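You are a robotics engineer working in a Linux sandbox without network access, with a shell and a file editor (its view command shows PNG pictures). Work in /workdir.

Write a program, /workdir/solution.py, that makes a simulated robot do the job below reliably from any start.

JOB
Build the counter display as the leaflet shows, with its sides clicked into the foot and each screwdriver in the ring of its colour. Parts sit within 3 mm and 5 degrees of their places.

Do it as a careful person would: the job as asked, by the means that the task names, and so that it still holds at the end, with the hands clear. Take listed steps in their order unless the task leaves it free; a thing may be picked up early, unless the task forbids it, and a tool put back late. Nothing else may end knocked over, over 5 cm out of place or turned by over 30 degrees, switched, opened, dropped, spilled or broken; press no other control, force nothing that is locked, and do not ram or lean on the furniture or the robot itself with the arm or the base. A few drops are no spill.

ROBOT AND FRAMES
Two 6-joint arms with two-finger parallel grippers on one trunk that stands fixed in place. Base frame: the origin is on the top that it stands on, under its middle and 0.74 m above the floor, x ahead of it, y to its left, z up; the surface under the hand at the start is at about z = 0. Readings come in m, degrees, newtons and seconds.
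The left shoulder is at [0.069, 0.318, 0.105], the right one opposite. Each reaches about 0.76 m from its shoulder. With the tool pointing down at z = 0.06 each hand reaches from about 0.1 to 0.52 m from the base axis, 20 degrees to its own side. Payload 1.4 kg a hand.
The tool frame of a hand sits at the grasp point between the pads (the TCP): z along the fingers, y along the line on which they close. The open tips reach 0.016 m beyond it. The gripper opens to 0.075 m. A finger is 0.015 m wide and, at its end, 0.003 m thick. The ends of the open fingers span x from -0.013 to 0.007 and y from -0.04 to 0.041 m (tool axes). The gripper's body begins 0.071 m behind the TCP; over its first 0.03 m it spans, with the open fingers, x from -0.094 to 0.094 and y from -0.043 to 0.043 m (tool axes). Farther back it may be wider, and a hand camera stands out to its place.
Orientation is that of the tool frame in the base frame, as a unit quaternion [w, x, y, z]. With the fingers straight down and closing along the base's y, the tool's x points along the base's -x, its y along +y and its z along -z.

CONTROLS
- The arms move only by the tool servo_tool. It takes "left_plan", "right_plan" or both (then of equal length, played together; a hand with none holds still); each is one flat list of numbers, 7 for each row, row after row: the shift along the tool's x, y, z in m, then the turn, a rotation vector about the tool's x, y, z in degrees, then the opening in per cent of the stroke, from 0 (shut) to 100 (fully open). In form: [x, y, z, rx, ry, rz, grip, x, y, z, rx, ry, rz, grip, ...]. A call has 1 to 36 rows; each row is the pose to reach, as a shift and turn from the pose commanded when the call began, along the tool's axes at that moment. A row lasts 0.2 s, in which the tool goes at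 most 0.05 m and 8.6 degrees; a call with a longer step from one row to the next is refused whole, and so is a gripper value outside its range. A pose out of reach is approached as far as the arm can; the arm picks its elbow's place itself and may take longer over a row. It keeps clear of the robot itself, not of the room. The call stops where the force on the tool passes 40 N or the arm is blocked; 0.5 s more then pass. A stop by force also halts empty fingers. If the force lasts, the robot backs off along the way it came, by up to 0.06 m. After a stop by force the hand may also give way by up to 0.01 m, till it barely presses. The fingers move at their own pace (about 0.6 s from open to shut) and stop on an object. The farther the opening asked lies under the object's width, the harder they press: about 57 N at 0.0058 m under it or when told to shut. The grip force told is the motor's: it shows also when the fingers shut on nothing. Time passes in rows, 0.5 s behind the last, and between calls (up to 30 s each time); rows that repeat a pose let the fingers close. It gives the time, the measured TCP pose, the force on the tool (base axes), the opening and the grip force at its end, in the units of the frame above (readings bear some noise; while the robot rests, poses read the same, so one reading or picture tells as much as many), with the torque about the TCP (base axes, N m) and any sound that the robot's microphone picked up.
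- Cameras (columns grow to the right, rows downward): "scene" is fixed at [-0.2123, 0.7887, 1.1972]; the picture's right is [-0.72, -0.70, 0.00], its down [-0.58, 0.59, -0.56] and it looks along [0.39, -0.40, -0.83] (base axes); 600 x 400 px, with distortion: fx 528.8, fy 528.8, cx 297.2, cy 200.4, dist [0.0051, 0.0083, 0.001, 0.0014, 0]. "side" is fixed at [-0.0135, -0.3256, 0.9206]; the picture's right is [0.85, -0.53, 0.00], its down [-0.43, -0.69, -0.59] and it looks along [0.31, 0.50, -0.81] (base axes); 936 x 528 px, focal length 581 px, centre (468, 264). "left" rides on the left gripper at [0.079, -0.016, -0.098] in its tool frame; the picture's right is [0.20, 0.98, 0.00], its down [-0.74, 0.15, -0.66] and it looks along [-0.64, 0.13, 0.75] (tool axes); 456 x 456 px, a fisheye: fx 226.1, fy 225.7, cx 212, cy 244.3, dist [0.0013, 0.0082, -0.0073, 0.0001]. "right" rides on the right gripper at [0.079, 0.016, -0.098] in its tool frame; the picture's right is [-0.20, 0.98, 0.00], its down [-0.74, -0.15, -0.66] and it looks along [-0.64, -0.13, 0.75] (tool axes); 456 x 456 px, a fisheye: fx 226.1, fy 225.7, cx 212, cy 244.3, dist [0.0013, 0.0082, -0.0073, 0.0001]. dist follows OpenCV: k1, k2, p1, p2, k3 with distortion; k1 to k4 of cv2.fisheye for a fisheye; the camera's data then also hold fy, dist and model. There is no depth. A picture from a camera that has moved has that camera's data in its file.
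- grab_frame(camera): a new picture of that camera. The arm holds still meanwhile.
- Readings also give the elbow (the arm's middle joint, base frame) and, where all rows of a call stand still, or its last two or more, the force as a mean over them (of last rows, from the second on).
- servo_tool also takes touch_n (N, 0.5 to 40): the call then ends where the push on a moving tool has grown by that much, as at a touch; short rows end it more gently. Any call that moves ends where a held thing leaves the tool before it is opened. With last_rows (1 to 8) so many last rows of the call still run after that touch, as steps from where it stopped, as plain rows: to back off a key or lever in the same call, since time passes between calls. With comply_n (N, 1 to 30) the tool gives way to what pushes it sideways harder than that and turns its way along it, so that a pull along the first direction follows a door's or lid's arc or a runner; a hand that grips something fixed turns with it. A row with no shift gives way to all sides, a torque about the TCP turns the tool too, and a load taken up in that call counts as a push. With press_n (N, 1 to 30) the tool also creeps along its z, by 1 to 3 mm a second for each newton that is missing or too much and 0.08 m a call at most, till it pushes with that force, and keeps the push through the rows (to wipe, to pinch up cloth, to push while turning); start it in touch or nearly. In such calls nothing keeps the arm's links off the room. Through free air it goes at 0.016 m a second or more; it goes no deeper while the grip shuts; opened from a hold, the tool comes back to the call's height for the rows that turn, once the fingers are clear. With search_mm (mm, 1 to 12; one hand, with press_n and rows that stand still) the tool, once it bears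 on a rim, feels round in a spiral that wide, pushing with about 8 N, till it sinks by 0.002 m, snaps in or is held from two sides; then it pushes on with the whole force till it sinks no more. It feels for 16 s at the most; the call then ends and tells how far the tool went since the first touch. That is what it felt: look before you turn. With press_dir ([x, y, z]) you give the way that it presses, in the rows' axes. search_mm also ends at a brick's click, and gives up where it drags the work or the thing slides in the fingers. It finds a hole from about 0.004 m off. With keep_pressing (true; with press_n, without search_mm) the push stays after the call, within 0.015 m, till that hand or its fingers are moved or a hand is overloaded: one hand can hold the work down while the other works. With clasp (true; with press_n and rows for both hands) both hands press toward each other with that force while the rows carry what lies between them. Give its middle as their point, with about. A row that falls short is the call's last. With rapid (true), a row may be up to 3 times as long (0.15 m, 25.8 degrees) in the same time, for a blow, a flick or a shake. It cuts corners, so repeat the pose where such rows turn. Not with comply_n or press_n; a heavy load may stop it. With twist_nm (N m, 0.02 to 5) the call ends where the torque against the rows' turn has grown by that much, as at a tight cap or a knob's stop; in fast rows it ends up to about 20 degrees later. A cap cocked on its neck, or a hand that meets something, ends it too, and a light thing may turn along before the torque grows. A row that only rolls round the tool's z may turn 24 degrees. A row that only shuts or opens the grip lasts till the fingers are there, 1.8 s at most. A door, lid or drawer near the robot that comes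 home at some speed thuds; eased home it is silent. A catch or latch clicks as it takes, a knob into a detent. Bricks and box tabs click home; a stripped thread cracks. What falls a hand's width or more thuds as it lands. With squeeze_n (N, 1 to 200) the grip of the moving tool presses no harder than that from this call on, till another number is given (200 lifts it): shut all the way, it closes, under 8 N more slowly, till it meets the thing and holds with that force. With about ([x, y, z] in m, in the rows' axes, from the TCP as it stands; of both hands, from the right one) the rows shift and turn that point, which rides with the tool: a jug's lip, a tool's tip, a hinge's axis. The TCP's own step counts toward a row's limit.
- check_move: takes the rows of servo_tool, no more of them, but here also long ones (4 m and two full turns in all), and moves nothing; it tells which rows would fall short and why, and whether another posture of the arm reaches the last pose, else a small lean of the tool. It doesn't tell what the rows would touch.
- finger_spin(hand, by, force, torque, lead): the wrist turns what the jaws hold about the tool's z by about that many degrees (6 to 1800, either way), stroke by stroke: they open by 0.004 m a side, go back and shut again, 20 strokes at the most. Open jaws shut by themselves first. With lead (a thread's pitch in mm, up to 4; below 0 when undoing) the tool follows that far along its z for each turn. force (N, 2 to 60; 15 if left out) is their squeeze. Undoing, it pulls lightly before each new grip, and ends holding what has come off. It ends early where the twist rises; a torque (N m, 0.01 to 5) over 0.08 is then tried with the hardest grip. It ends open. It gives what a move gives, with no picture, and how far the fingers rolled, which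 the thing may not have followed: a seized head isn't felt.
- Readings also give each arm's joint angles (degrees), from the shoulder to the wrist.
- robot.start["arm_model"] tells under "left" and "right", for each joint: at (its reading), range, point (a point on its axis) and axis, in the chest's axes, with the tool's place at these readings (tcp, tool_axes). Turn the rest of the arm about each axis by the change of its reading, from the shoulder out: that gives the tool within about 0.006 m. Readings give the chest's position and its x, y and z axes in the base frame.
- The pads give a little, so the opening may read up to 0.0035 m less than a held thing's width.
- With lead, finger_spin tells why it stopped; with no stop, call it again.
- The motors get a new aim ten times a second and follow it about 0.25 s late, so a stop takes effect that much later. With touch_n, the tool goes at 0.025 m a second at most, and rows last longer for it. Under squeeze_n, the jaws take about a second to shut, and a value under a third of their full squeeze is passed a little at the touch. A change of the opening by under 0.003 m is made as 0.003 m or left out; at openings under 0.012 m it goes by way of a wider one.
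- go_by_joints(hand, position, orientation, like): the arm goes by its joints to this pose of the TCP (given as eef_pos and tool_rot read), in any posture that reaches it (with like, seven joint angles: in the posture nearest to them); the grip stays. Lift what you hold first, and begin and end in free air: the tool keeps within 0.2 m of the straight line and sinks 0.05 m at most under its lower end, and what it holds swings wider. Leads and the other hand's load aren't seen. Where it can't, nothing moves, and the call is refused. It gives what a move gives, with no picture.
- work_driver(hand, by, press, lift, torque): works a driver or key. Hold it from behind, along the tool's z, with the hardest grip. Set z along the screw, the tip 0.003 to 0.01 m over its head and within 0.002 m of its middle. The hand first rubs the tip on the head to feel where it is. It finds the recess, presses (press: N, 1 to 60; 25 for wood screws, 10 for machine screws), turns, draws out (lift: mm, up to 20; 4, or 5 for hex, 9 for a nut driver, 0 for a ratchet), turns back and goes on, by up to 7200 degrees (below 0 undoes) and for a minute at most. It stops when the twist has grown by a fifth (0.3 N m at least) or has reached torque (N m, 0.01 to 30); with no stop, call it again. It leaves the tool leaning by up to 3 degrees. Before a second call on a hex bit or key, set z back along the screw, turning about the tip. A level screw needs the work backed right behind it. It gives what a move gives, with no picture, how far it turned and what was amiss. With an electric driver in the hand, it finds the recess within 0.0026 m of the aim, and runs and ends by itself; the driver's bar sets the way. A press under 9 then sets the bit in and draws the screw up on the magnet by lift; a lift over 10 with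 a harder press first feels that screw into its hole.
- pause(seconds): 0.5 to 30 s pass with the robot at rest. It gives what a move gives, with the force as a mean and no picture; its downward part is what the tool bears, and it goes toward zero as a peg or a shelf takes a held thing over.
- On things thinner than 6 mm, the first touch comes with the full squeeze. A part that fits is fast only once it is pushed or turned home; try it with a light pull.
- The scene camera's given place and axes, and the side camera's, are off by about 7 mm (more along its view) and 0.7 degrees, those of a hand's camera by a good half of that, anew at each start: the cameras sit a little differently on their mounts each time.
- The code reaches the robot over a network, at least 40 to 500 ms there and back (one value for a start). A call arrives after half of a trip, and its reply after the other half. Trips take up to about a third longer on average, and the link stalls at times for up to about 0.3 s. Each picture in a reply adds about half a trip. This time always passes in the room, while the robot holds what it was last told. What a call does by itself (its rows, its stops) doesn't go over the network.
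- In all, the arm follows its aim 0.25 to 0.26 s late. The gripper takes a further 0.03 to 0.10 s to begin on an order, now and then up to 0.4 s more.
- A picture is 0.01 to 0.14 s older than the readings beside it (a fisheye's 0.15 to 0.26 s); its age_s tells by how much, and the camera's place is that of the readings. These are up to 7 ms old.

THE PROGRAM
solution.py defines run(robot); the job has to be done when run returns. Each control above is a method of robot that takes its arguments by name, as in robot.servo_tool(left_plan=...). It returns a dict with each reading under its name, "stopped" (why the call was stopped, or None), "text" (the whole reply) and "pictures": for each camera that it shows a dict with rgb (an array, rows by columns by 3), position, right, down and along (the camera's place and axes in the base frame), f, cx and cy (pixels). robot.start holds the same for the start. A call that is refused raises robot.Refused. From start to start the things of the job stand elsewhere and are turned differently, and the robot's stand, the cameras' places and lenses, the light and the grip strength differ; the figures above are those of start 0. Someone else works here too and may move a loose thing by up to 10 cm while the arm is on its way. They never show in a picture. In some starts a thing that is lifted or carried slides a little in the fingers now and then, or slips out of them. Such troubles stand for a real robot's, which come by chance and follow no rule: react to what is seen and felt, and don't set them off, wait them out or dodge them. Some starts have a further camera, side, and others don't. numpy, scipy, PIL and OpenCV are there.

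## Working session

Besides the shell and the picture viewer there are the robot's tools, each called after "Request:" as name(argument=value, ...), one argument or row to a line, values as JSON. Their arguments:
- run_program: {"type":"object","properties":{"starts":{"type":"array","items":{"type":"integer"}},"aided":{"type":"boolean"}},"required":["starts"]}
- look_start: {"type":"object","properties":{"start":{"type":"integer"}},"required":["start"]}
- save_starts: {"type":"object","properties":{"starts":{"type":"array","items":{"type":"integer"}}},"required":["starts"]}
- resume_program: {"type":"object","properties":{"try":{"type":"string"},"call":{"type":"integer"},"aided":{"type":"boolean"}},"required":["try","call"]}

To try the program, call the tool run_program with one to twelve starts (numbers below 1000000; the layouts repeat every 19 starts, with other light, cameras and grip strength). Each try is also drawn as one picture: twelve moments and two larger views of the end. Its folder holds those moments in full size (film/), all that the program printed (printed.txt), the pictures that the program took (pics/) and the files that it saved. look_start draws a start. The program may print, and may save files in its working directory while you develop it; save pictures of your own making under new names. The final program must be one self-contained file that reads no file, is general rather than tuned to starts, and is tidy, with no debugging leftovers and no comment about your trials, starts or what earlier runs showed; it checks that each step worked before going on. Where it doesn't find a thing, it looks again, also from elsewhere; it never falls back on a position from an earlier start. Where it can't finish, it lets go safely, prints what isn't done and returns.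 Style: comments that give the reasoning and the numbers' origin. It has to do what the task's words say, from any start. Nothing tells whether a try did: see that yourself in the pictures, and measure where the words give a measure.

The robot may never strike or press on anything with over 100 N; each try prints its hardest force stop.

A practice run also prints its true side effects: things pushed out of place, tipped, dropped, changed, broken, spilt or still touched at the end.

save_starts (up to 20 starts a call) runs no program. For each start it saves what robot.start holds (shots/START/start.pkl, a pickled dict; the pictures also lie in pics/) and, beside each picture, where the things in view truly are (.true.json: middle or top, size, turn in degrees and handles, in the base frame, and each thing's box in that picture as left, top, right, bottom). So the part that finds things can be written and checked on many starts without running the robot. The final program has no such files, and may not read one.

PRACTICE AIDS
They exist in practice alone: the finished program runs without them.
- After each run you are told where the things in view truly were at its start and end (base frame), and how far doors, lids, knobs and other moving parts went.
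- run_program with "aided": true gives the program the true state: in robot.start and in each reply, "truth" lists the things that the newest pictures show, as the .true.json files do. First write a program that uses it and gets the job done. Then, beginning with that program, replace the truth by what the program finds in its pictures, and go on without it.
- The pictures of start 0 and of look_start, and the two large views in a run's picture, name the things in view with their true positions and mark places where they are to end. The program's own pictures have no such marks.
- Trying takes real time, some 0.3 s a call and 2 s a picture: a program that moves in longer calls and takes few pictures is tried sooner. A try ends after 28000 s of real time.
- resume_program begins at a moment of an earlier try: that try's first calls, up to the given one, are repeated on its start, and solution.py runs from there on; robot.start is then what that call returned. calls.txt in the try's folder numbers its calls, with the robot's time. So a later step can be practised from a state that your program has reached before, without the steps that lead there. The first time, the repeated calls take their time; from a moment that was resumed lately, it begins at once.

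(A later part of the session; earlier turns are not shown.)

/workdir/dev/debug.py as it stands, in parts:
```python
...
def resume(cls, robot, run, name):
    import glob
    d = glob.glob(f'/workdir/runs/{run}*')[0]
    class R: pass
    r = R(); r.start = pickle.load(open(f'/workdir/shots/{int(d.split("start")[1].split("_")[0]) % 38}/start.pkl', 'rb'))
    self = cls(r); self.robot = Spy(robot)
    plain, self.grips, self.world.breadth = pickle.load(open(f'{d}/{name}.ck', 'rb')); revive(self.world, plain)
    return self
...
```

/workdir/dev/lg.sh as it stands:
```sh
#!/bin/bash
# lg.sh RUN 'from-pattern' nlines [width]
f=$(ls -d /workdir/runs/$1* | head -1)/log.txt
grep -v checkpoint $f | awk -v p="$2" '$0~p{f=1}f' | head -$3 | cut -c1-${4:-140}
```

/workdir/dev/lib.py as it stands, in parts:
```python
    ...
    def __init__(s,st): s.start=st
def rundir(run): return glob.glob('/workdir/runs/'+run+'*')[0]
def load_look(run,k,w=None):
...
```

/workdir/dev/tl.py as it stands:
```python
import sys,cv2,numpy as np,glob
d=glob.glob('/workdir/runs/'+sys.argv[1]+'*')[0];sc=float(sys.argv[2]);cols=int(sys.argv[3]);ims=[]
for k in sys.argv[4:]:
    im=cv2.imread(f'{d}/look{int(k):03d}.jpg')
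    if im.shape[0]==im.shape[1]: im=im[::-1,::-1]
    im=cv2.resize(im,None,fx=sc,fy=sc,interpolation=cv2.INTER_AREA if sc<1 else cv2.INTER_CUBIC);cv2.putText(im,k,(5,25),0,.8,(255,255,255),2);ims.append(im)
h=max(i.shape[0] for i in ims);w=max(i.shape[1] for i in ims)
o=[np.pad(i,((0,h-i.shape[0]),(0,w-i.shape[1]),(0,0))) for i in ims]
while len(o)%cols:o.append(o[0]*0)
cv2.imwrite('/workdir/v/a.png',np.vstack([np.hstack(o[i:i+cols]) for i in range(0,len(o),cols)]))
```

View /workdir/runs/018_start1/film.png

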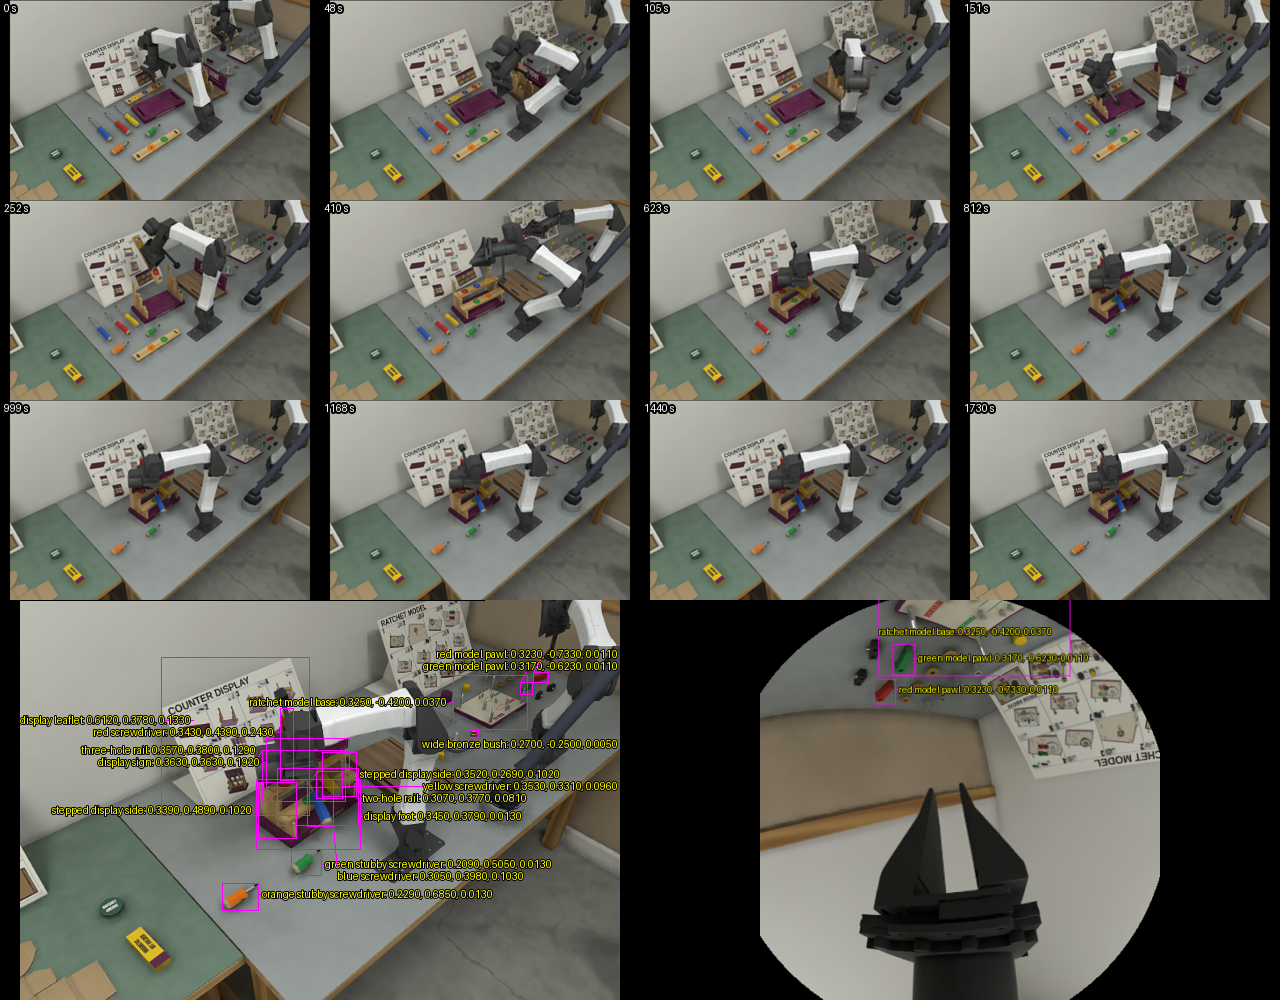

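```bash
cd /workdir; python3 dev/tl.py 018_start1 0.85 2 53 55 56 57; sed -n '183,196p' runs/018_start1/calls.txt | tr '\n' ';'
```

```text
183 398.3 s servo_tool;184 400.8 s servo_tool;185 401.1 s grab_frame;186 409.7 s servo_tool;187 414.7 s servo_tool;188 419.9 s servo_tool;189 420.1 s grab_frame;190 423.1 s servo_tool;191 424.6 s servo_tool;192 426.0 s servo_tool;193 427.3 s servo_tool;194 427.6 s grab_frame;195 431.4 s servo_tool;196 432.7 s servo_tool;[ WARN:0@0.021] global loadsave.cpp:275 findDecoder imread_('/workdir/runs/018_start18/look053.jpg'): can't open/read file: check file path/integrity
Traceback (most recent call last):
  File "/workdir/dev/tl.py", line 5, in <module>
    if im.shape[0]==im.shape[1]: im=im[::-1,::-1]
       ^^^^^^^^
AttributeError: 'NoneType' object has no attribute 'shape'
```

View /workdir/v/a.png

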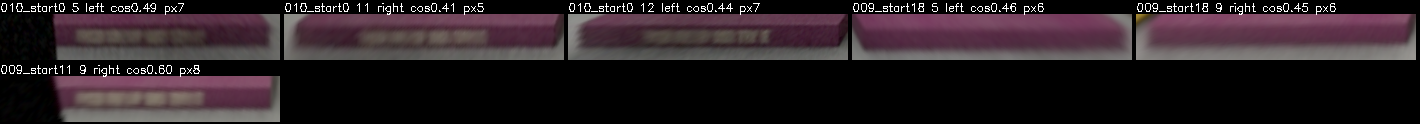

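```bash
cd /workdir; sed -i "s|glob.glob('/workdir/runs/'+sys.argv\[1\]+'\*')\[0\]|sorted(glob.glob('/workdir/runs/'+sys.argv[1]+'*'))[0]|" dev/tl.py; sed -i "s|def rundir(run): return glob.glob('/workdir/runs/'+run+'\*')\[0\]|def rundir(run): return sorted(glob.glob('/workdir/runs/'+run+'*'))[0]|" dev/lib.py; sed -i "s|d = glob.glob(f'/workdir/runs/{run}\*')\[0\]|d = sorted(glob.glob(f'/workdir/runs/{run}*'))[0]|" dev/debug.py; python3 dev/tl.py 018_start1 0.8 2 53 55 56 57
```

```text
(no output)
```

View /workdir/v/a.png

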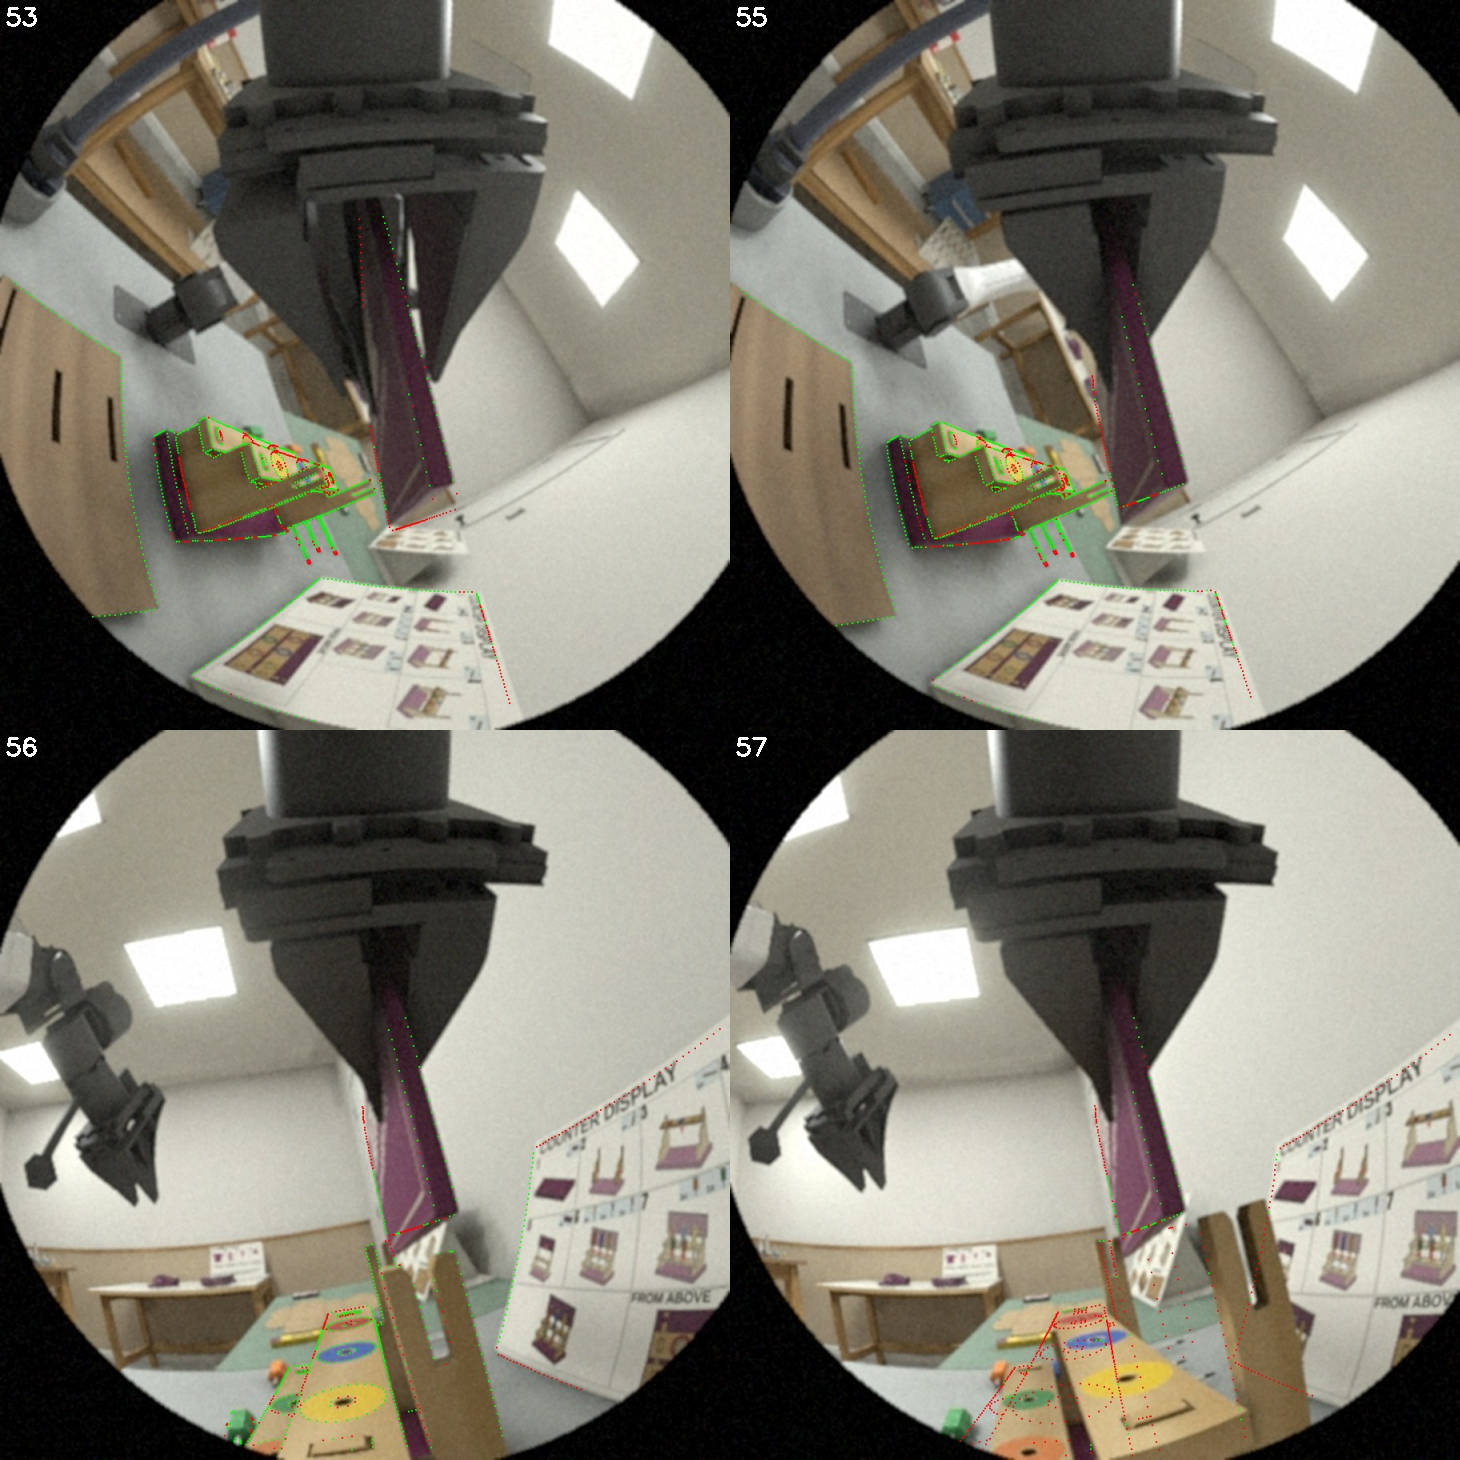

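```bash
cd /workdir; dev/lg.sh 018_start18 'LAY|PICK foot' 40 170; echo; grep -B6 -A2 'Trying again' runs/018_start9/log.txt | grep -v checkp| cut -c1-150 | head -48
```

```text
 PICK foot left at [   0. -122.   25.] z [-0.  0. -1.] x [ 1. -0. -0.]
  look 14 left c38 t109 [-4.5  0.   6.4  0.8  0.2  0.5] leaflet:0.00/17 foot:1.00/146 three:0.83/164 yellow:0.89/80 blue:0.81/63 red:0.83/82
  look 15 left c40 t113 [-1.1 -0.7  0.3  0.1  0.1  0.1] leaflet:0.00/10 foot:0.98/128 three:0.84/152 yellow:0.89/75 blue:0.65/67 red:0.80/86
     found foot 1.44 [343. -44.   0.]
  look 16 left c40 t113 [-0.4 -0.3 -0.1 -0.  -0.   0. ] leaflet:0.00/10 foot:0.98/130 three:0.84/152 yellow:0.91/76 blue:0.67/67 red:0.81/87
  look 17 left c42 t116 [ 0.3 -0.3  0.3  0.1 -0.   0. ] foot:0.91/115 three:0.86/115 yellow:0.85/72 blue:0.70/68 red:0.68/94
   clamp w 0.015 [-0.5  0.   0.8  0.  -0.   0. ]
  look 18 left c49 t127 [ 0.4 -0.5  1.3  0.1  0.3  0.6] leaflet:0.00/11 foot:0.77/102 three:0.77/41 yellow:0.89/75 blue:0.71/67 red:0.85/88
     in hand w 0.0175 [-0.8 -1.   3.  -0.4 -1.8  0.1]
 LAY foot [ 0.31 -0.05  0.  ]
  look 19 left c51 t130 [-0.1  0.9  0.7 -0.1  0.  -0.2] leaflet:0.22/14 foot:0.67/102 rest:0.95/8 three:0.73/34 two:0.79/6 yellow:0.85/90 blue:0.76/65 red:0.92/85
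     refit foot 0.68
  look 20 left c51 t130 [-0.   0.3  0.2  0.   0.  -0. ] leaflet:0.07/14 foot:0.67/105 rest:0.95/8 three:0.73/38 two:0.74/6 yellow:0.88/91 blue:0.77/65 red:0.92/85
     in hand w 0.0187 [ 0.1 -1.5  6.7 -1.5 -4.1  0.6]
  look 21 left c60 t145 [-1.6  0.5 -1.6  0.1 -0.6  0.1] foot:0.22/128 rest:0.97/15 three:0.91/73 two:0.70/37 yellow:0.90/89 blue:0.80/69 red:0.88/90
     found foot 1.51 [313. -55.   0.]
  look 22 left c60 t145 [-0.3 -0.   0.  -0.   0.   0. ] foot:1.00/133 rest:0.97/15 three:0.92/73 two:0.70/37 yellow:0.90/89 blue:0.80/69 red:0.89/90
 PICK foot right at [   0. -122.   25.] z [-0.17  0.   -0.98] x [-0.98  0.    0.17]
  look 23 right c67 t170 [ 2.8 -3.7  0.2 -0.3 -0.2  0.5] foot:0.98/212 rest:0.85/11 three:0.87/175 two:0.72/135 yellow:0.79/88 blue:0.88/56 red:0.87/87
  look 24 right c69 t174 [ 0.2  1.4  1.5  0.1  0.1 -0. ] foot:0.92/140 three:0.84/125 two:0.68/91 yellow:0.74/102 blue:0.77/41 red:0.72/96
  look 25 right c74 t181 [ 0.1  1.4 -3.   0.3 -0.2 -0.1] foot:0.91/115 three:0.97/148 two:0.73/81 yellow:0.79/94 blue:0.67/44 red:0.50/103
   call 77 stopped in row 3 (right hand): the arm was blocked (hand on something outside); the commanded pose is now the measured one None F [1.0, 1.8, 1.9] w 0.0205
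Trying again, as the right arm was stopped: stopped in row 3 (right hand): the arm was blocked (hand on something outside); the commanded pose is now the measured one.
 PICK foot right at [   0. -122.   25.] z [-0.17  0.   -0.98] x [-0.98  0.    0.17]
  look 26 right c82 t193 [ 0.8 -2.   1.9 -0.4  0.1  0.2] foot:0.92/211 rest:0.89/11 three:0.88/176 two:0.74/130 yellow:0.78/90 blue:0.88/56 red:0.85/88
  look 27 right c85 t197 [-0.1  0.5  1.2  0.1  0.   0.1] foot:0.90/137 three:0.91/122 two:0.74/90 yellow:0.76/102 blue:0.86/39 red:0.72/96
  look 28 right c90 t205 [-0.5  2.  -3.   0.4 -0.2 -0.1] blue:0.18/42 red:0.34/101 foot:0.91/116 three:0.96/148 two:0.70/79 yellow:0.75/95
   call 93 stopped in row 2 (right hand): the force on the tool passed its limit at 42 N (the readings are from after the stop); the commanded pose is now the measured on
Trying again, as the right arm was stopped: stopped in row 2 (right hand): the force on the tool passed its limit at 42 N (the readings are from after the stop); the comm
 PICK foot right at [   0. -122.   25.] z [-0.17  0.   -0.98] x [-0.98  0.    0.17]
  look 29 right c98 t216 [ 0.6 -2.4  1.4 -0.4  0.   0.2] foot:0.96/211 rest:0.89/11 three:0.93/178 two:0.73/135 yellow:0.82/89 blue:0.85/58 red:0.89/87
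  look 30 right c102 t222 [-0.3  0.5  1.5  0.   0.1  0. ] foot:0.81/131 three:0.97/124 two:0.79/90 yellow:0.74/101 blue:0.76/39 red:0.72/96
  look 31 right c105 t226 [ 0.5 -0.1  0.2  0.1  0.   0.1] foot:0.85/117 three:0.99/94 two:0.74/81 yellow:0.80/93 blue:0.88/32 red:0.79/93
   clamp w 0.0152 [-0.6  0.   0.3  0.  -0.   0. ]
  look 32 right c113 t239 [-1.1 -0.6  2.3 -0.4 -0.4 -0.2] foot:0.62/113 three:0.92/172 two:0.76/91 yellow:0.73/94 blue:0.91/56 red:0.61/96
     refit foot 0.74
  look 33 right c113 t239 [ 0.2 -0.1  0.  -0.  -0.   0. ] foot:0.72/121 three:0.92/172 two:0.73/105 yellow:0.75/94 blue:0.89/56 red:0.60/96
     in hand w 0.018 [-1.7  1.1  4.6  2.6  3.3  0.5]
 LAY foot [ 0.33 -0.06  0.  ]
   call 114 stopped in row 18 (right hand): the held thing left the tool; the commanded pose is now the measured one None F [-1.2, -0.3, 0.4] w 0.0

  look 29 left c105 t247 [ 4.9 -3.9  4.8  0.4 -0.4 -1. ] foot:0.67/95 rest:0.95/23 leaflet:0.73/35 sign:1.00/15 first:0.94/16 second:0.95/45 three:0.9
  look 30 left c107 t251 [ 0.7  0.2  0.2 -0.  -0.1 -0.1] leaflet:0.34/28 foot:0.67/71 rest:0.91/22 sign:0.98/17 second:0.91/31 three:0.96/236
  look 31 left c109 t255 [-0.1 -0.1  0.3 -0.1 -0.   0. ] leaflet:0.28/28 foot:0.75/52 rest:0.89/13 sign:0.97/12 second:0.95/34 three:0.98/195
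   clamp w 0.0393 [ 0.1  0.   0.8  0.   0.3 -0. ]
  look 32 left c115 t265 [ 0.5  0.3  0.   0.1 -0.1 -0.1] leaflet:0.16/26 foot:0.75/86 rest:0.82/10 sign:0.95/15 second:0.93/48 three:0.99/180
     in hand w 0.0393 [-2.8  0.1 -0.4 -0.1 -0.1  0.1]
Trying again, as no free way for the left arm.
INSTALL three-hole rail t 264.8 call 115
  look 33 left c117 t278 [-1.3  0.4  1.4 -0.  -0.2 -0.1] foot:0.88/34 rest:0.99/21 leaflet:0.46/36 sign:0.88/22 first:0.68/69 second:0.87/70 three:0.9
--
  look 68 left c249 t559 [ 0.4 -0.3  1.5 -0.1  0.3  0.3] leaflet:0.06/30 three:0.28/6 foot:0.74/93 first:0.94/63 two:0.94/23 yellow:0.92/115 blue:0.83
  look 69 left c252 t565 [-1.   1.9  1.2 -0.   0.2 -0.3] leaflet:0.00/27 foot:0.68/82 first:1.00/50 yellow:0.76/126 red:0.95/57 orange:0.79/31 green:0
  look 70 left c254 t568 [ 0.1  0.3  0.2  0.  -0.  -0. ] leaflet:0.30/23 foot:0.58/72 first:1.00/30 yellow:0.60/127 red:0.95/43 orange:0.74/29 green:0
   clamp w 0.0279 [ 0.2  0.  -0.4  0.  -0.1 -0. ]
  look 71 left c259 t576 [-0.4  1.4 -1.2  0.3 -0.1 -0.2] foot:0.78/88 leaflet:0.57/29 first:0.98/44 yellow:0.80/100 red:0.92/26 orange:0.82/28 green:0
     in hand w 0.0279 [-2.3  0.2  1.3 -0.1  1.4  0.2]
Trying again, as no free way for the left arm.
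INSTALL yellow driver t 576.5 call 259
  look 72 left c262 t601 [ 1.8  0.7  0.3  0.1 -0.2 -0.1] rest:0.94/22 leaflet:0.48/7 sign:0.78/68 second:0.88/68 three:0.90/47 yellow:0.58/106
--
     bear () [  8.  -20.8  42. ] rot [-0.8  6.5 -0.5] F [-0.5  0.9  4.3]
  look 83 left c321 t706 [-0.3  0.6 -0.8  0.   0.2 -0.2] rest:0.57/19 leaflet:0.58/15 sign:0.96/41 second:0.82/76 three:0.77/93 two:0.89/46 yellow:0.6
 DONE yellow driver [-2.   2.1 -0.3] rot [ 0.3 -2.   0. ]
INSTALL blue driver t 705.8 call 321
 PICK blue driver left at [ 7.  0. 58.] z [-0.94  0.   -0.34] x [-0.34  0.    0.94]
Trying again, as no free way for the left arm.
INSTALL blue driver t 709.6 call 322
 PICK blue driver left at [ 7.  0. 58.] z [-0.94  0.   -0.34] x [-0.34  0.    0.94]
--
  look 114 left c420 t925 [-0.   0.  -0.2 -0.  -0.   0. ] leaflet:0.11/12 foot:0.96/24 red:0.66/62 green:0.56/16
   clamp w 0.0279 [-0.1  0.  -1.2  0.  -0.1  0. ]
  look 115 left c428 t937 [ 0.  -0.2 -0.   0.2  0.1  0. ] leaflet:0.39/14 foot:0.71/35 first:1.00/20 red:0.66/44 green:0.75/16
     refit red driver 0.75
  look 116 left c428 t937 [-0.   0.2 -0.   0.1  0.   0. ] leaflet:0.31/14 foot:0.77/35 first:1.00/20 red:0.79/45 green:0.75/16
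     in hand w 0.0279 [-0.1 -0.1 -3.1  2.4  0.  -0.7]
Trying again, as no place to lay the red driver down.
INSTALL red driver t 937.2 call 428
Trying again, as no place to lay the red driver down.
INSTALL red driver t 937.2 call 428
Trying again, as no place to lay the red driver down.
INSTALL red driver t 937.2 call 428
Trying again, as no place to lay the red driver down.
INSTALL red driver t 937.2 call 428
Stopped, as no place to lay the red driver down.
```

```bash
cd /workdir; python3 dev/tl.py 018_start18 0.55 3 16 17 18 19 20 21
```

```text
(no output)
```

View /workdir/v/a.png

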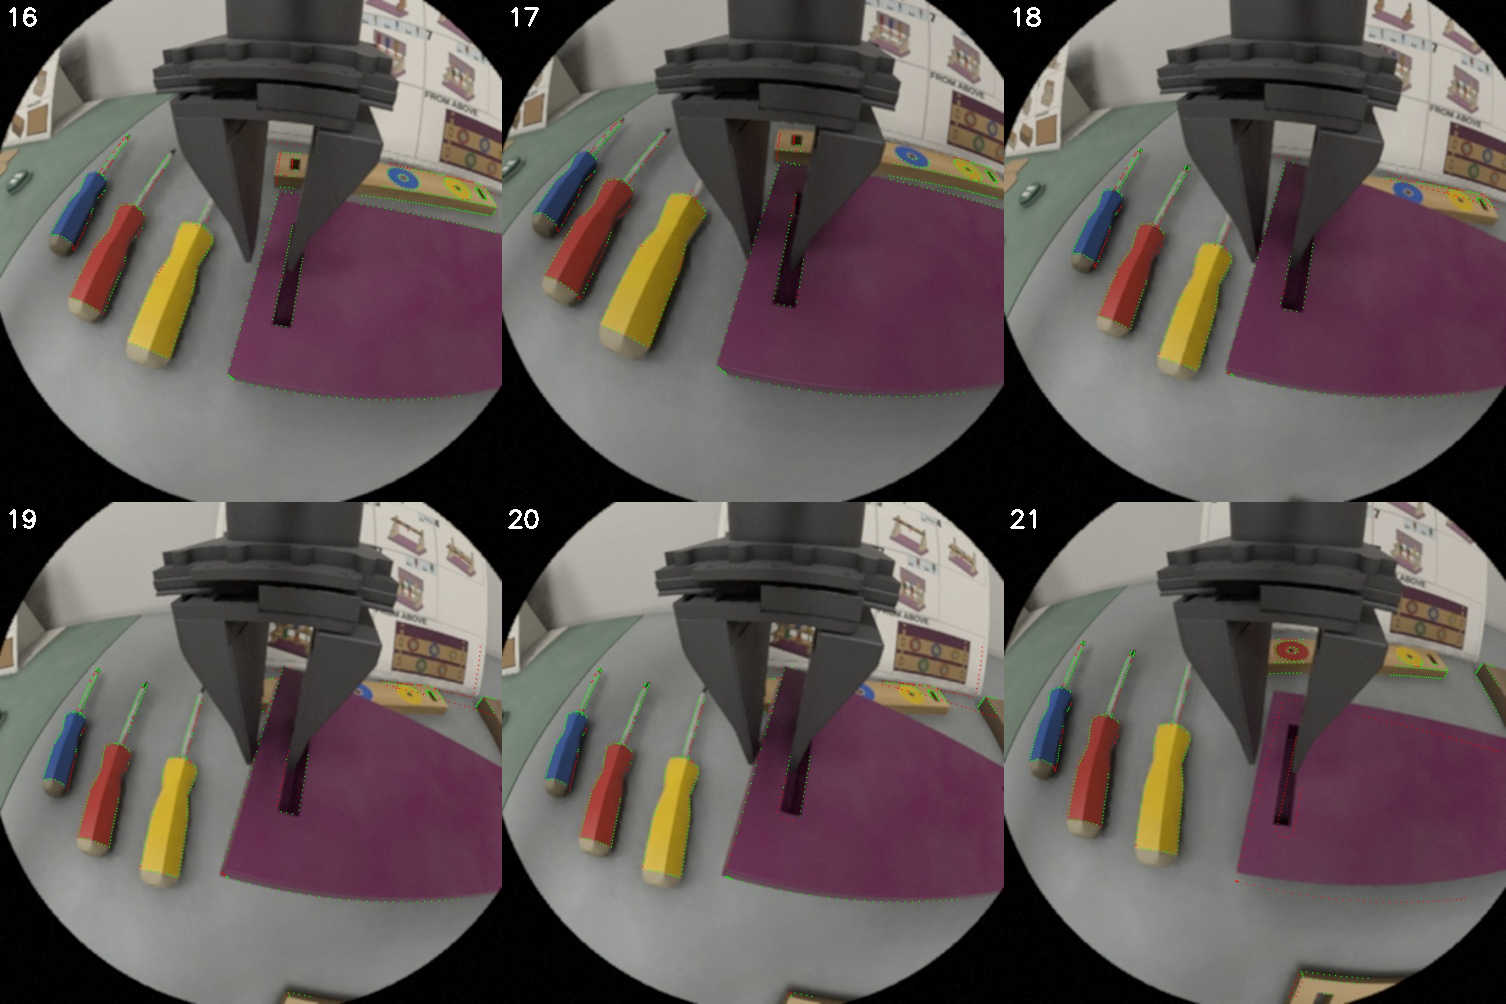

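```bash
cd /workdir && wc -l src/*.py && ls dev runs
```

```text
   179 src/a_geometry.py
   271 src/b_shapes.py
   605 src/c_vision.py
   116 src/d_planner.py
   178 src/e_robot.py
   240 src/f_grasps.py
   172 src/g_handling.py
   154 src/h_job.py
  1915 total
dev:
base0.py
build.sh
col.py
debug.py
e1.py
e2.py
e3.py
fing.py
k0.py
lg.sh
lib.py
m1.py
m2.py
m3.py
m4.py
m5.py
m6.py
m7.py
m8.py
plot.py
sheet.py
t1.py
t10.py
t11.py
t12.py
t13.py
t14.py
t15.py
t16.py
t17.py
t18.py
t2.py
t3.py
t4.py
t5.py
t6.py
t7.py
t8.py
t9.py
tl.py
vis0.py
x0.py
x1.py
x2.py
x3.py
x4.py

runs:
002_start12
003_start12
004_start0
005_start14
007_start0
007_start12
008_start11
008_start12
008_start18
008_start2
009_start11
009_start18
010_start0
011_start0
012_start0
013_start0
014_start0
015_start0
016_start0
017_start3
018_start0
018_start1
018_start18
018_start9
```

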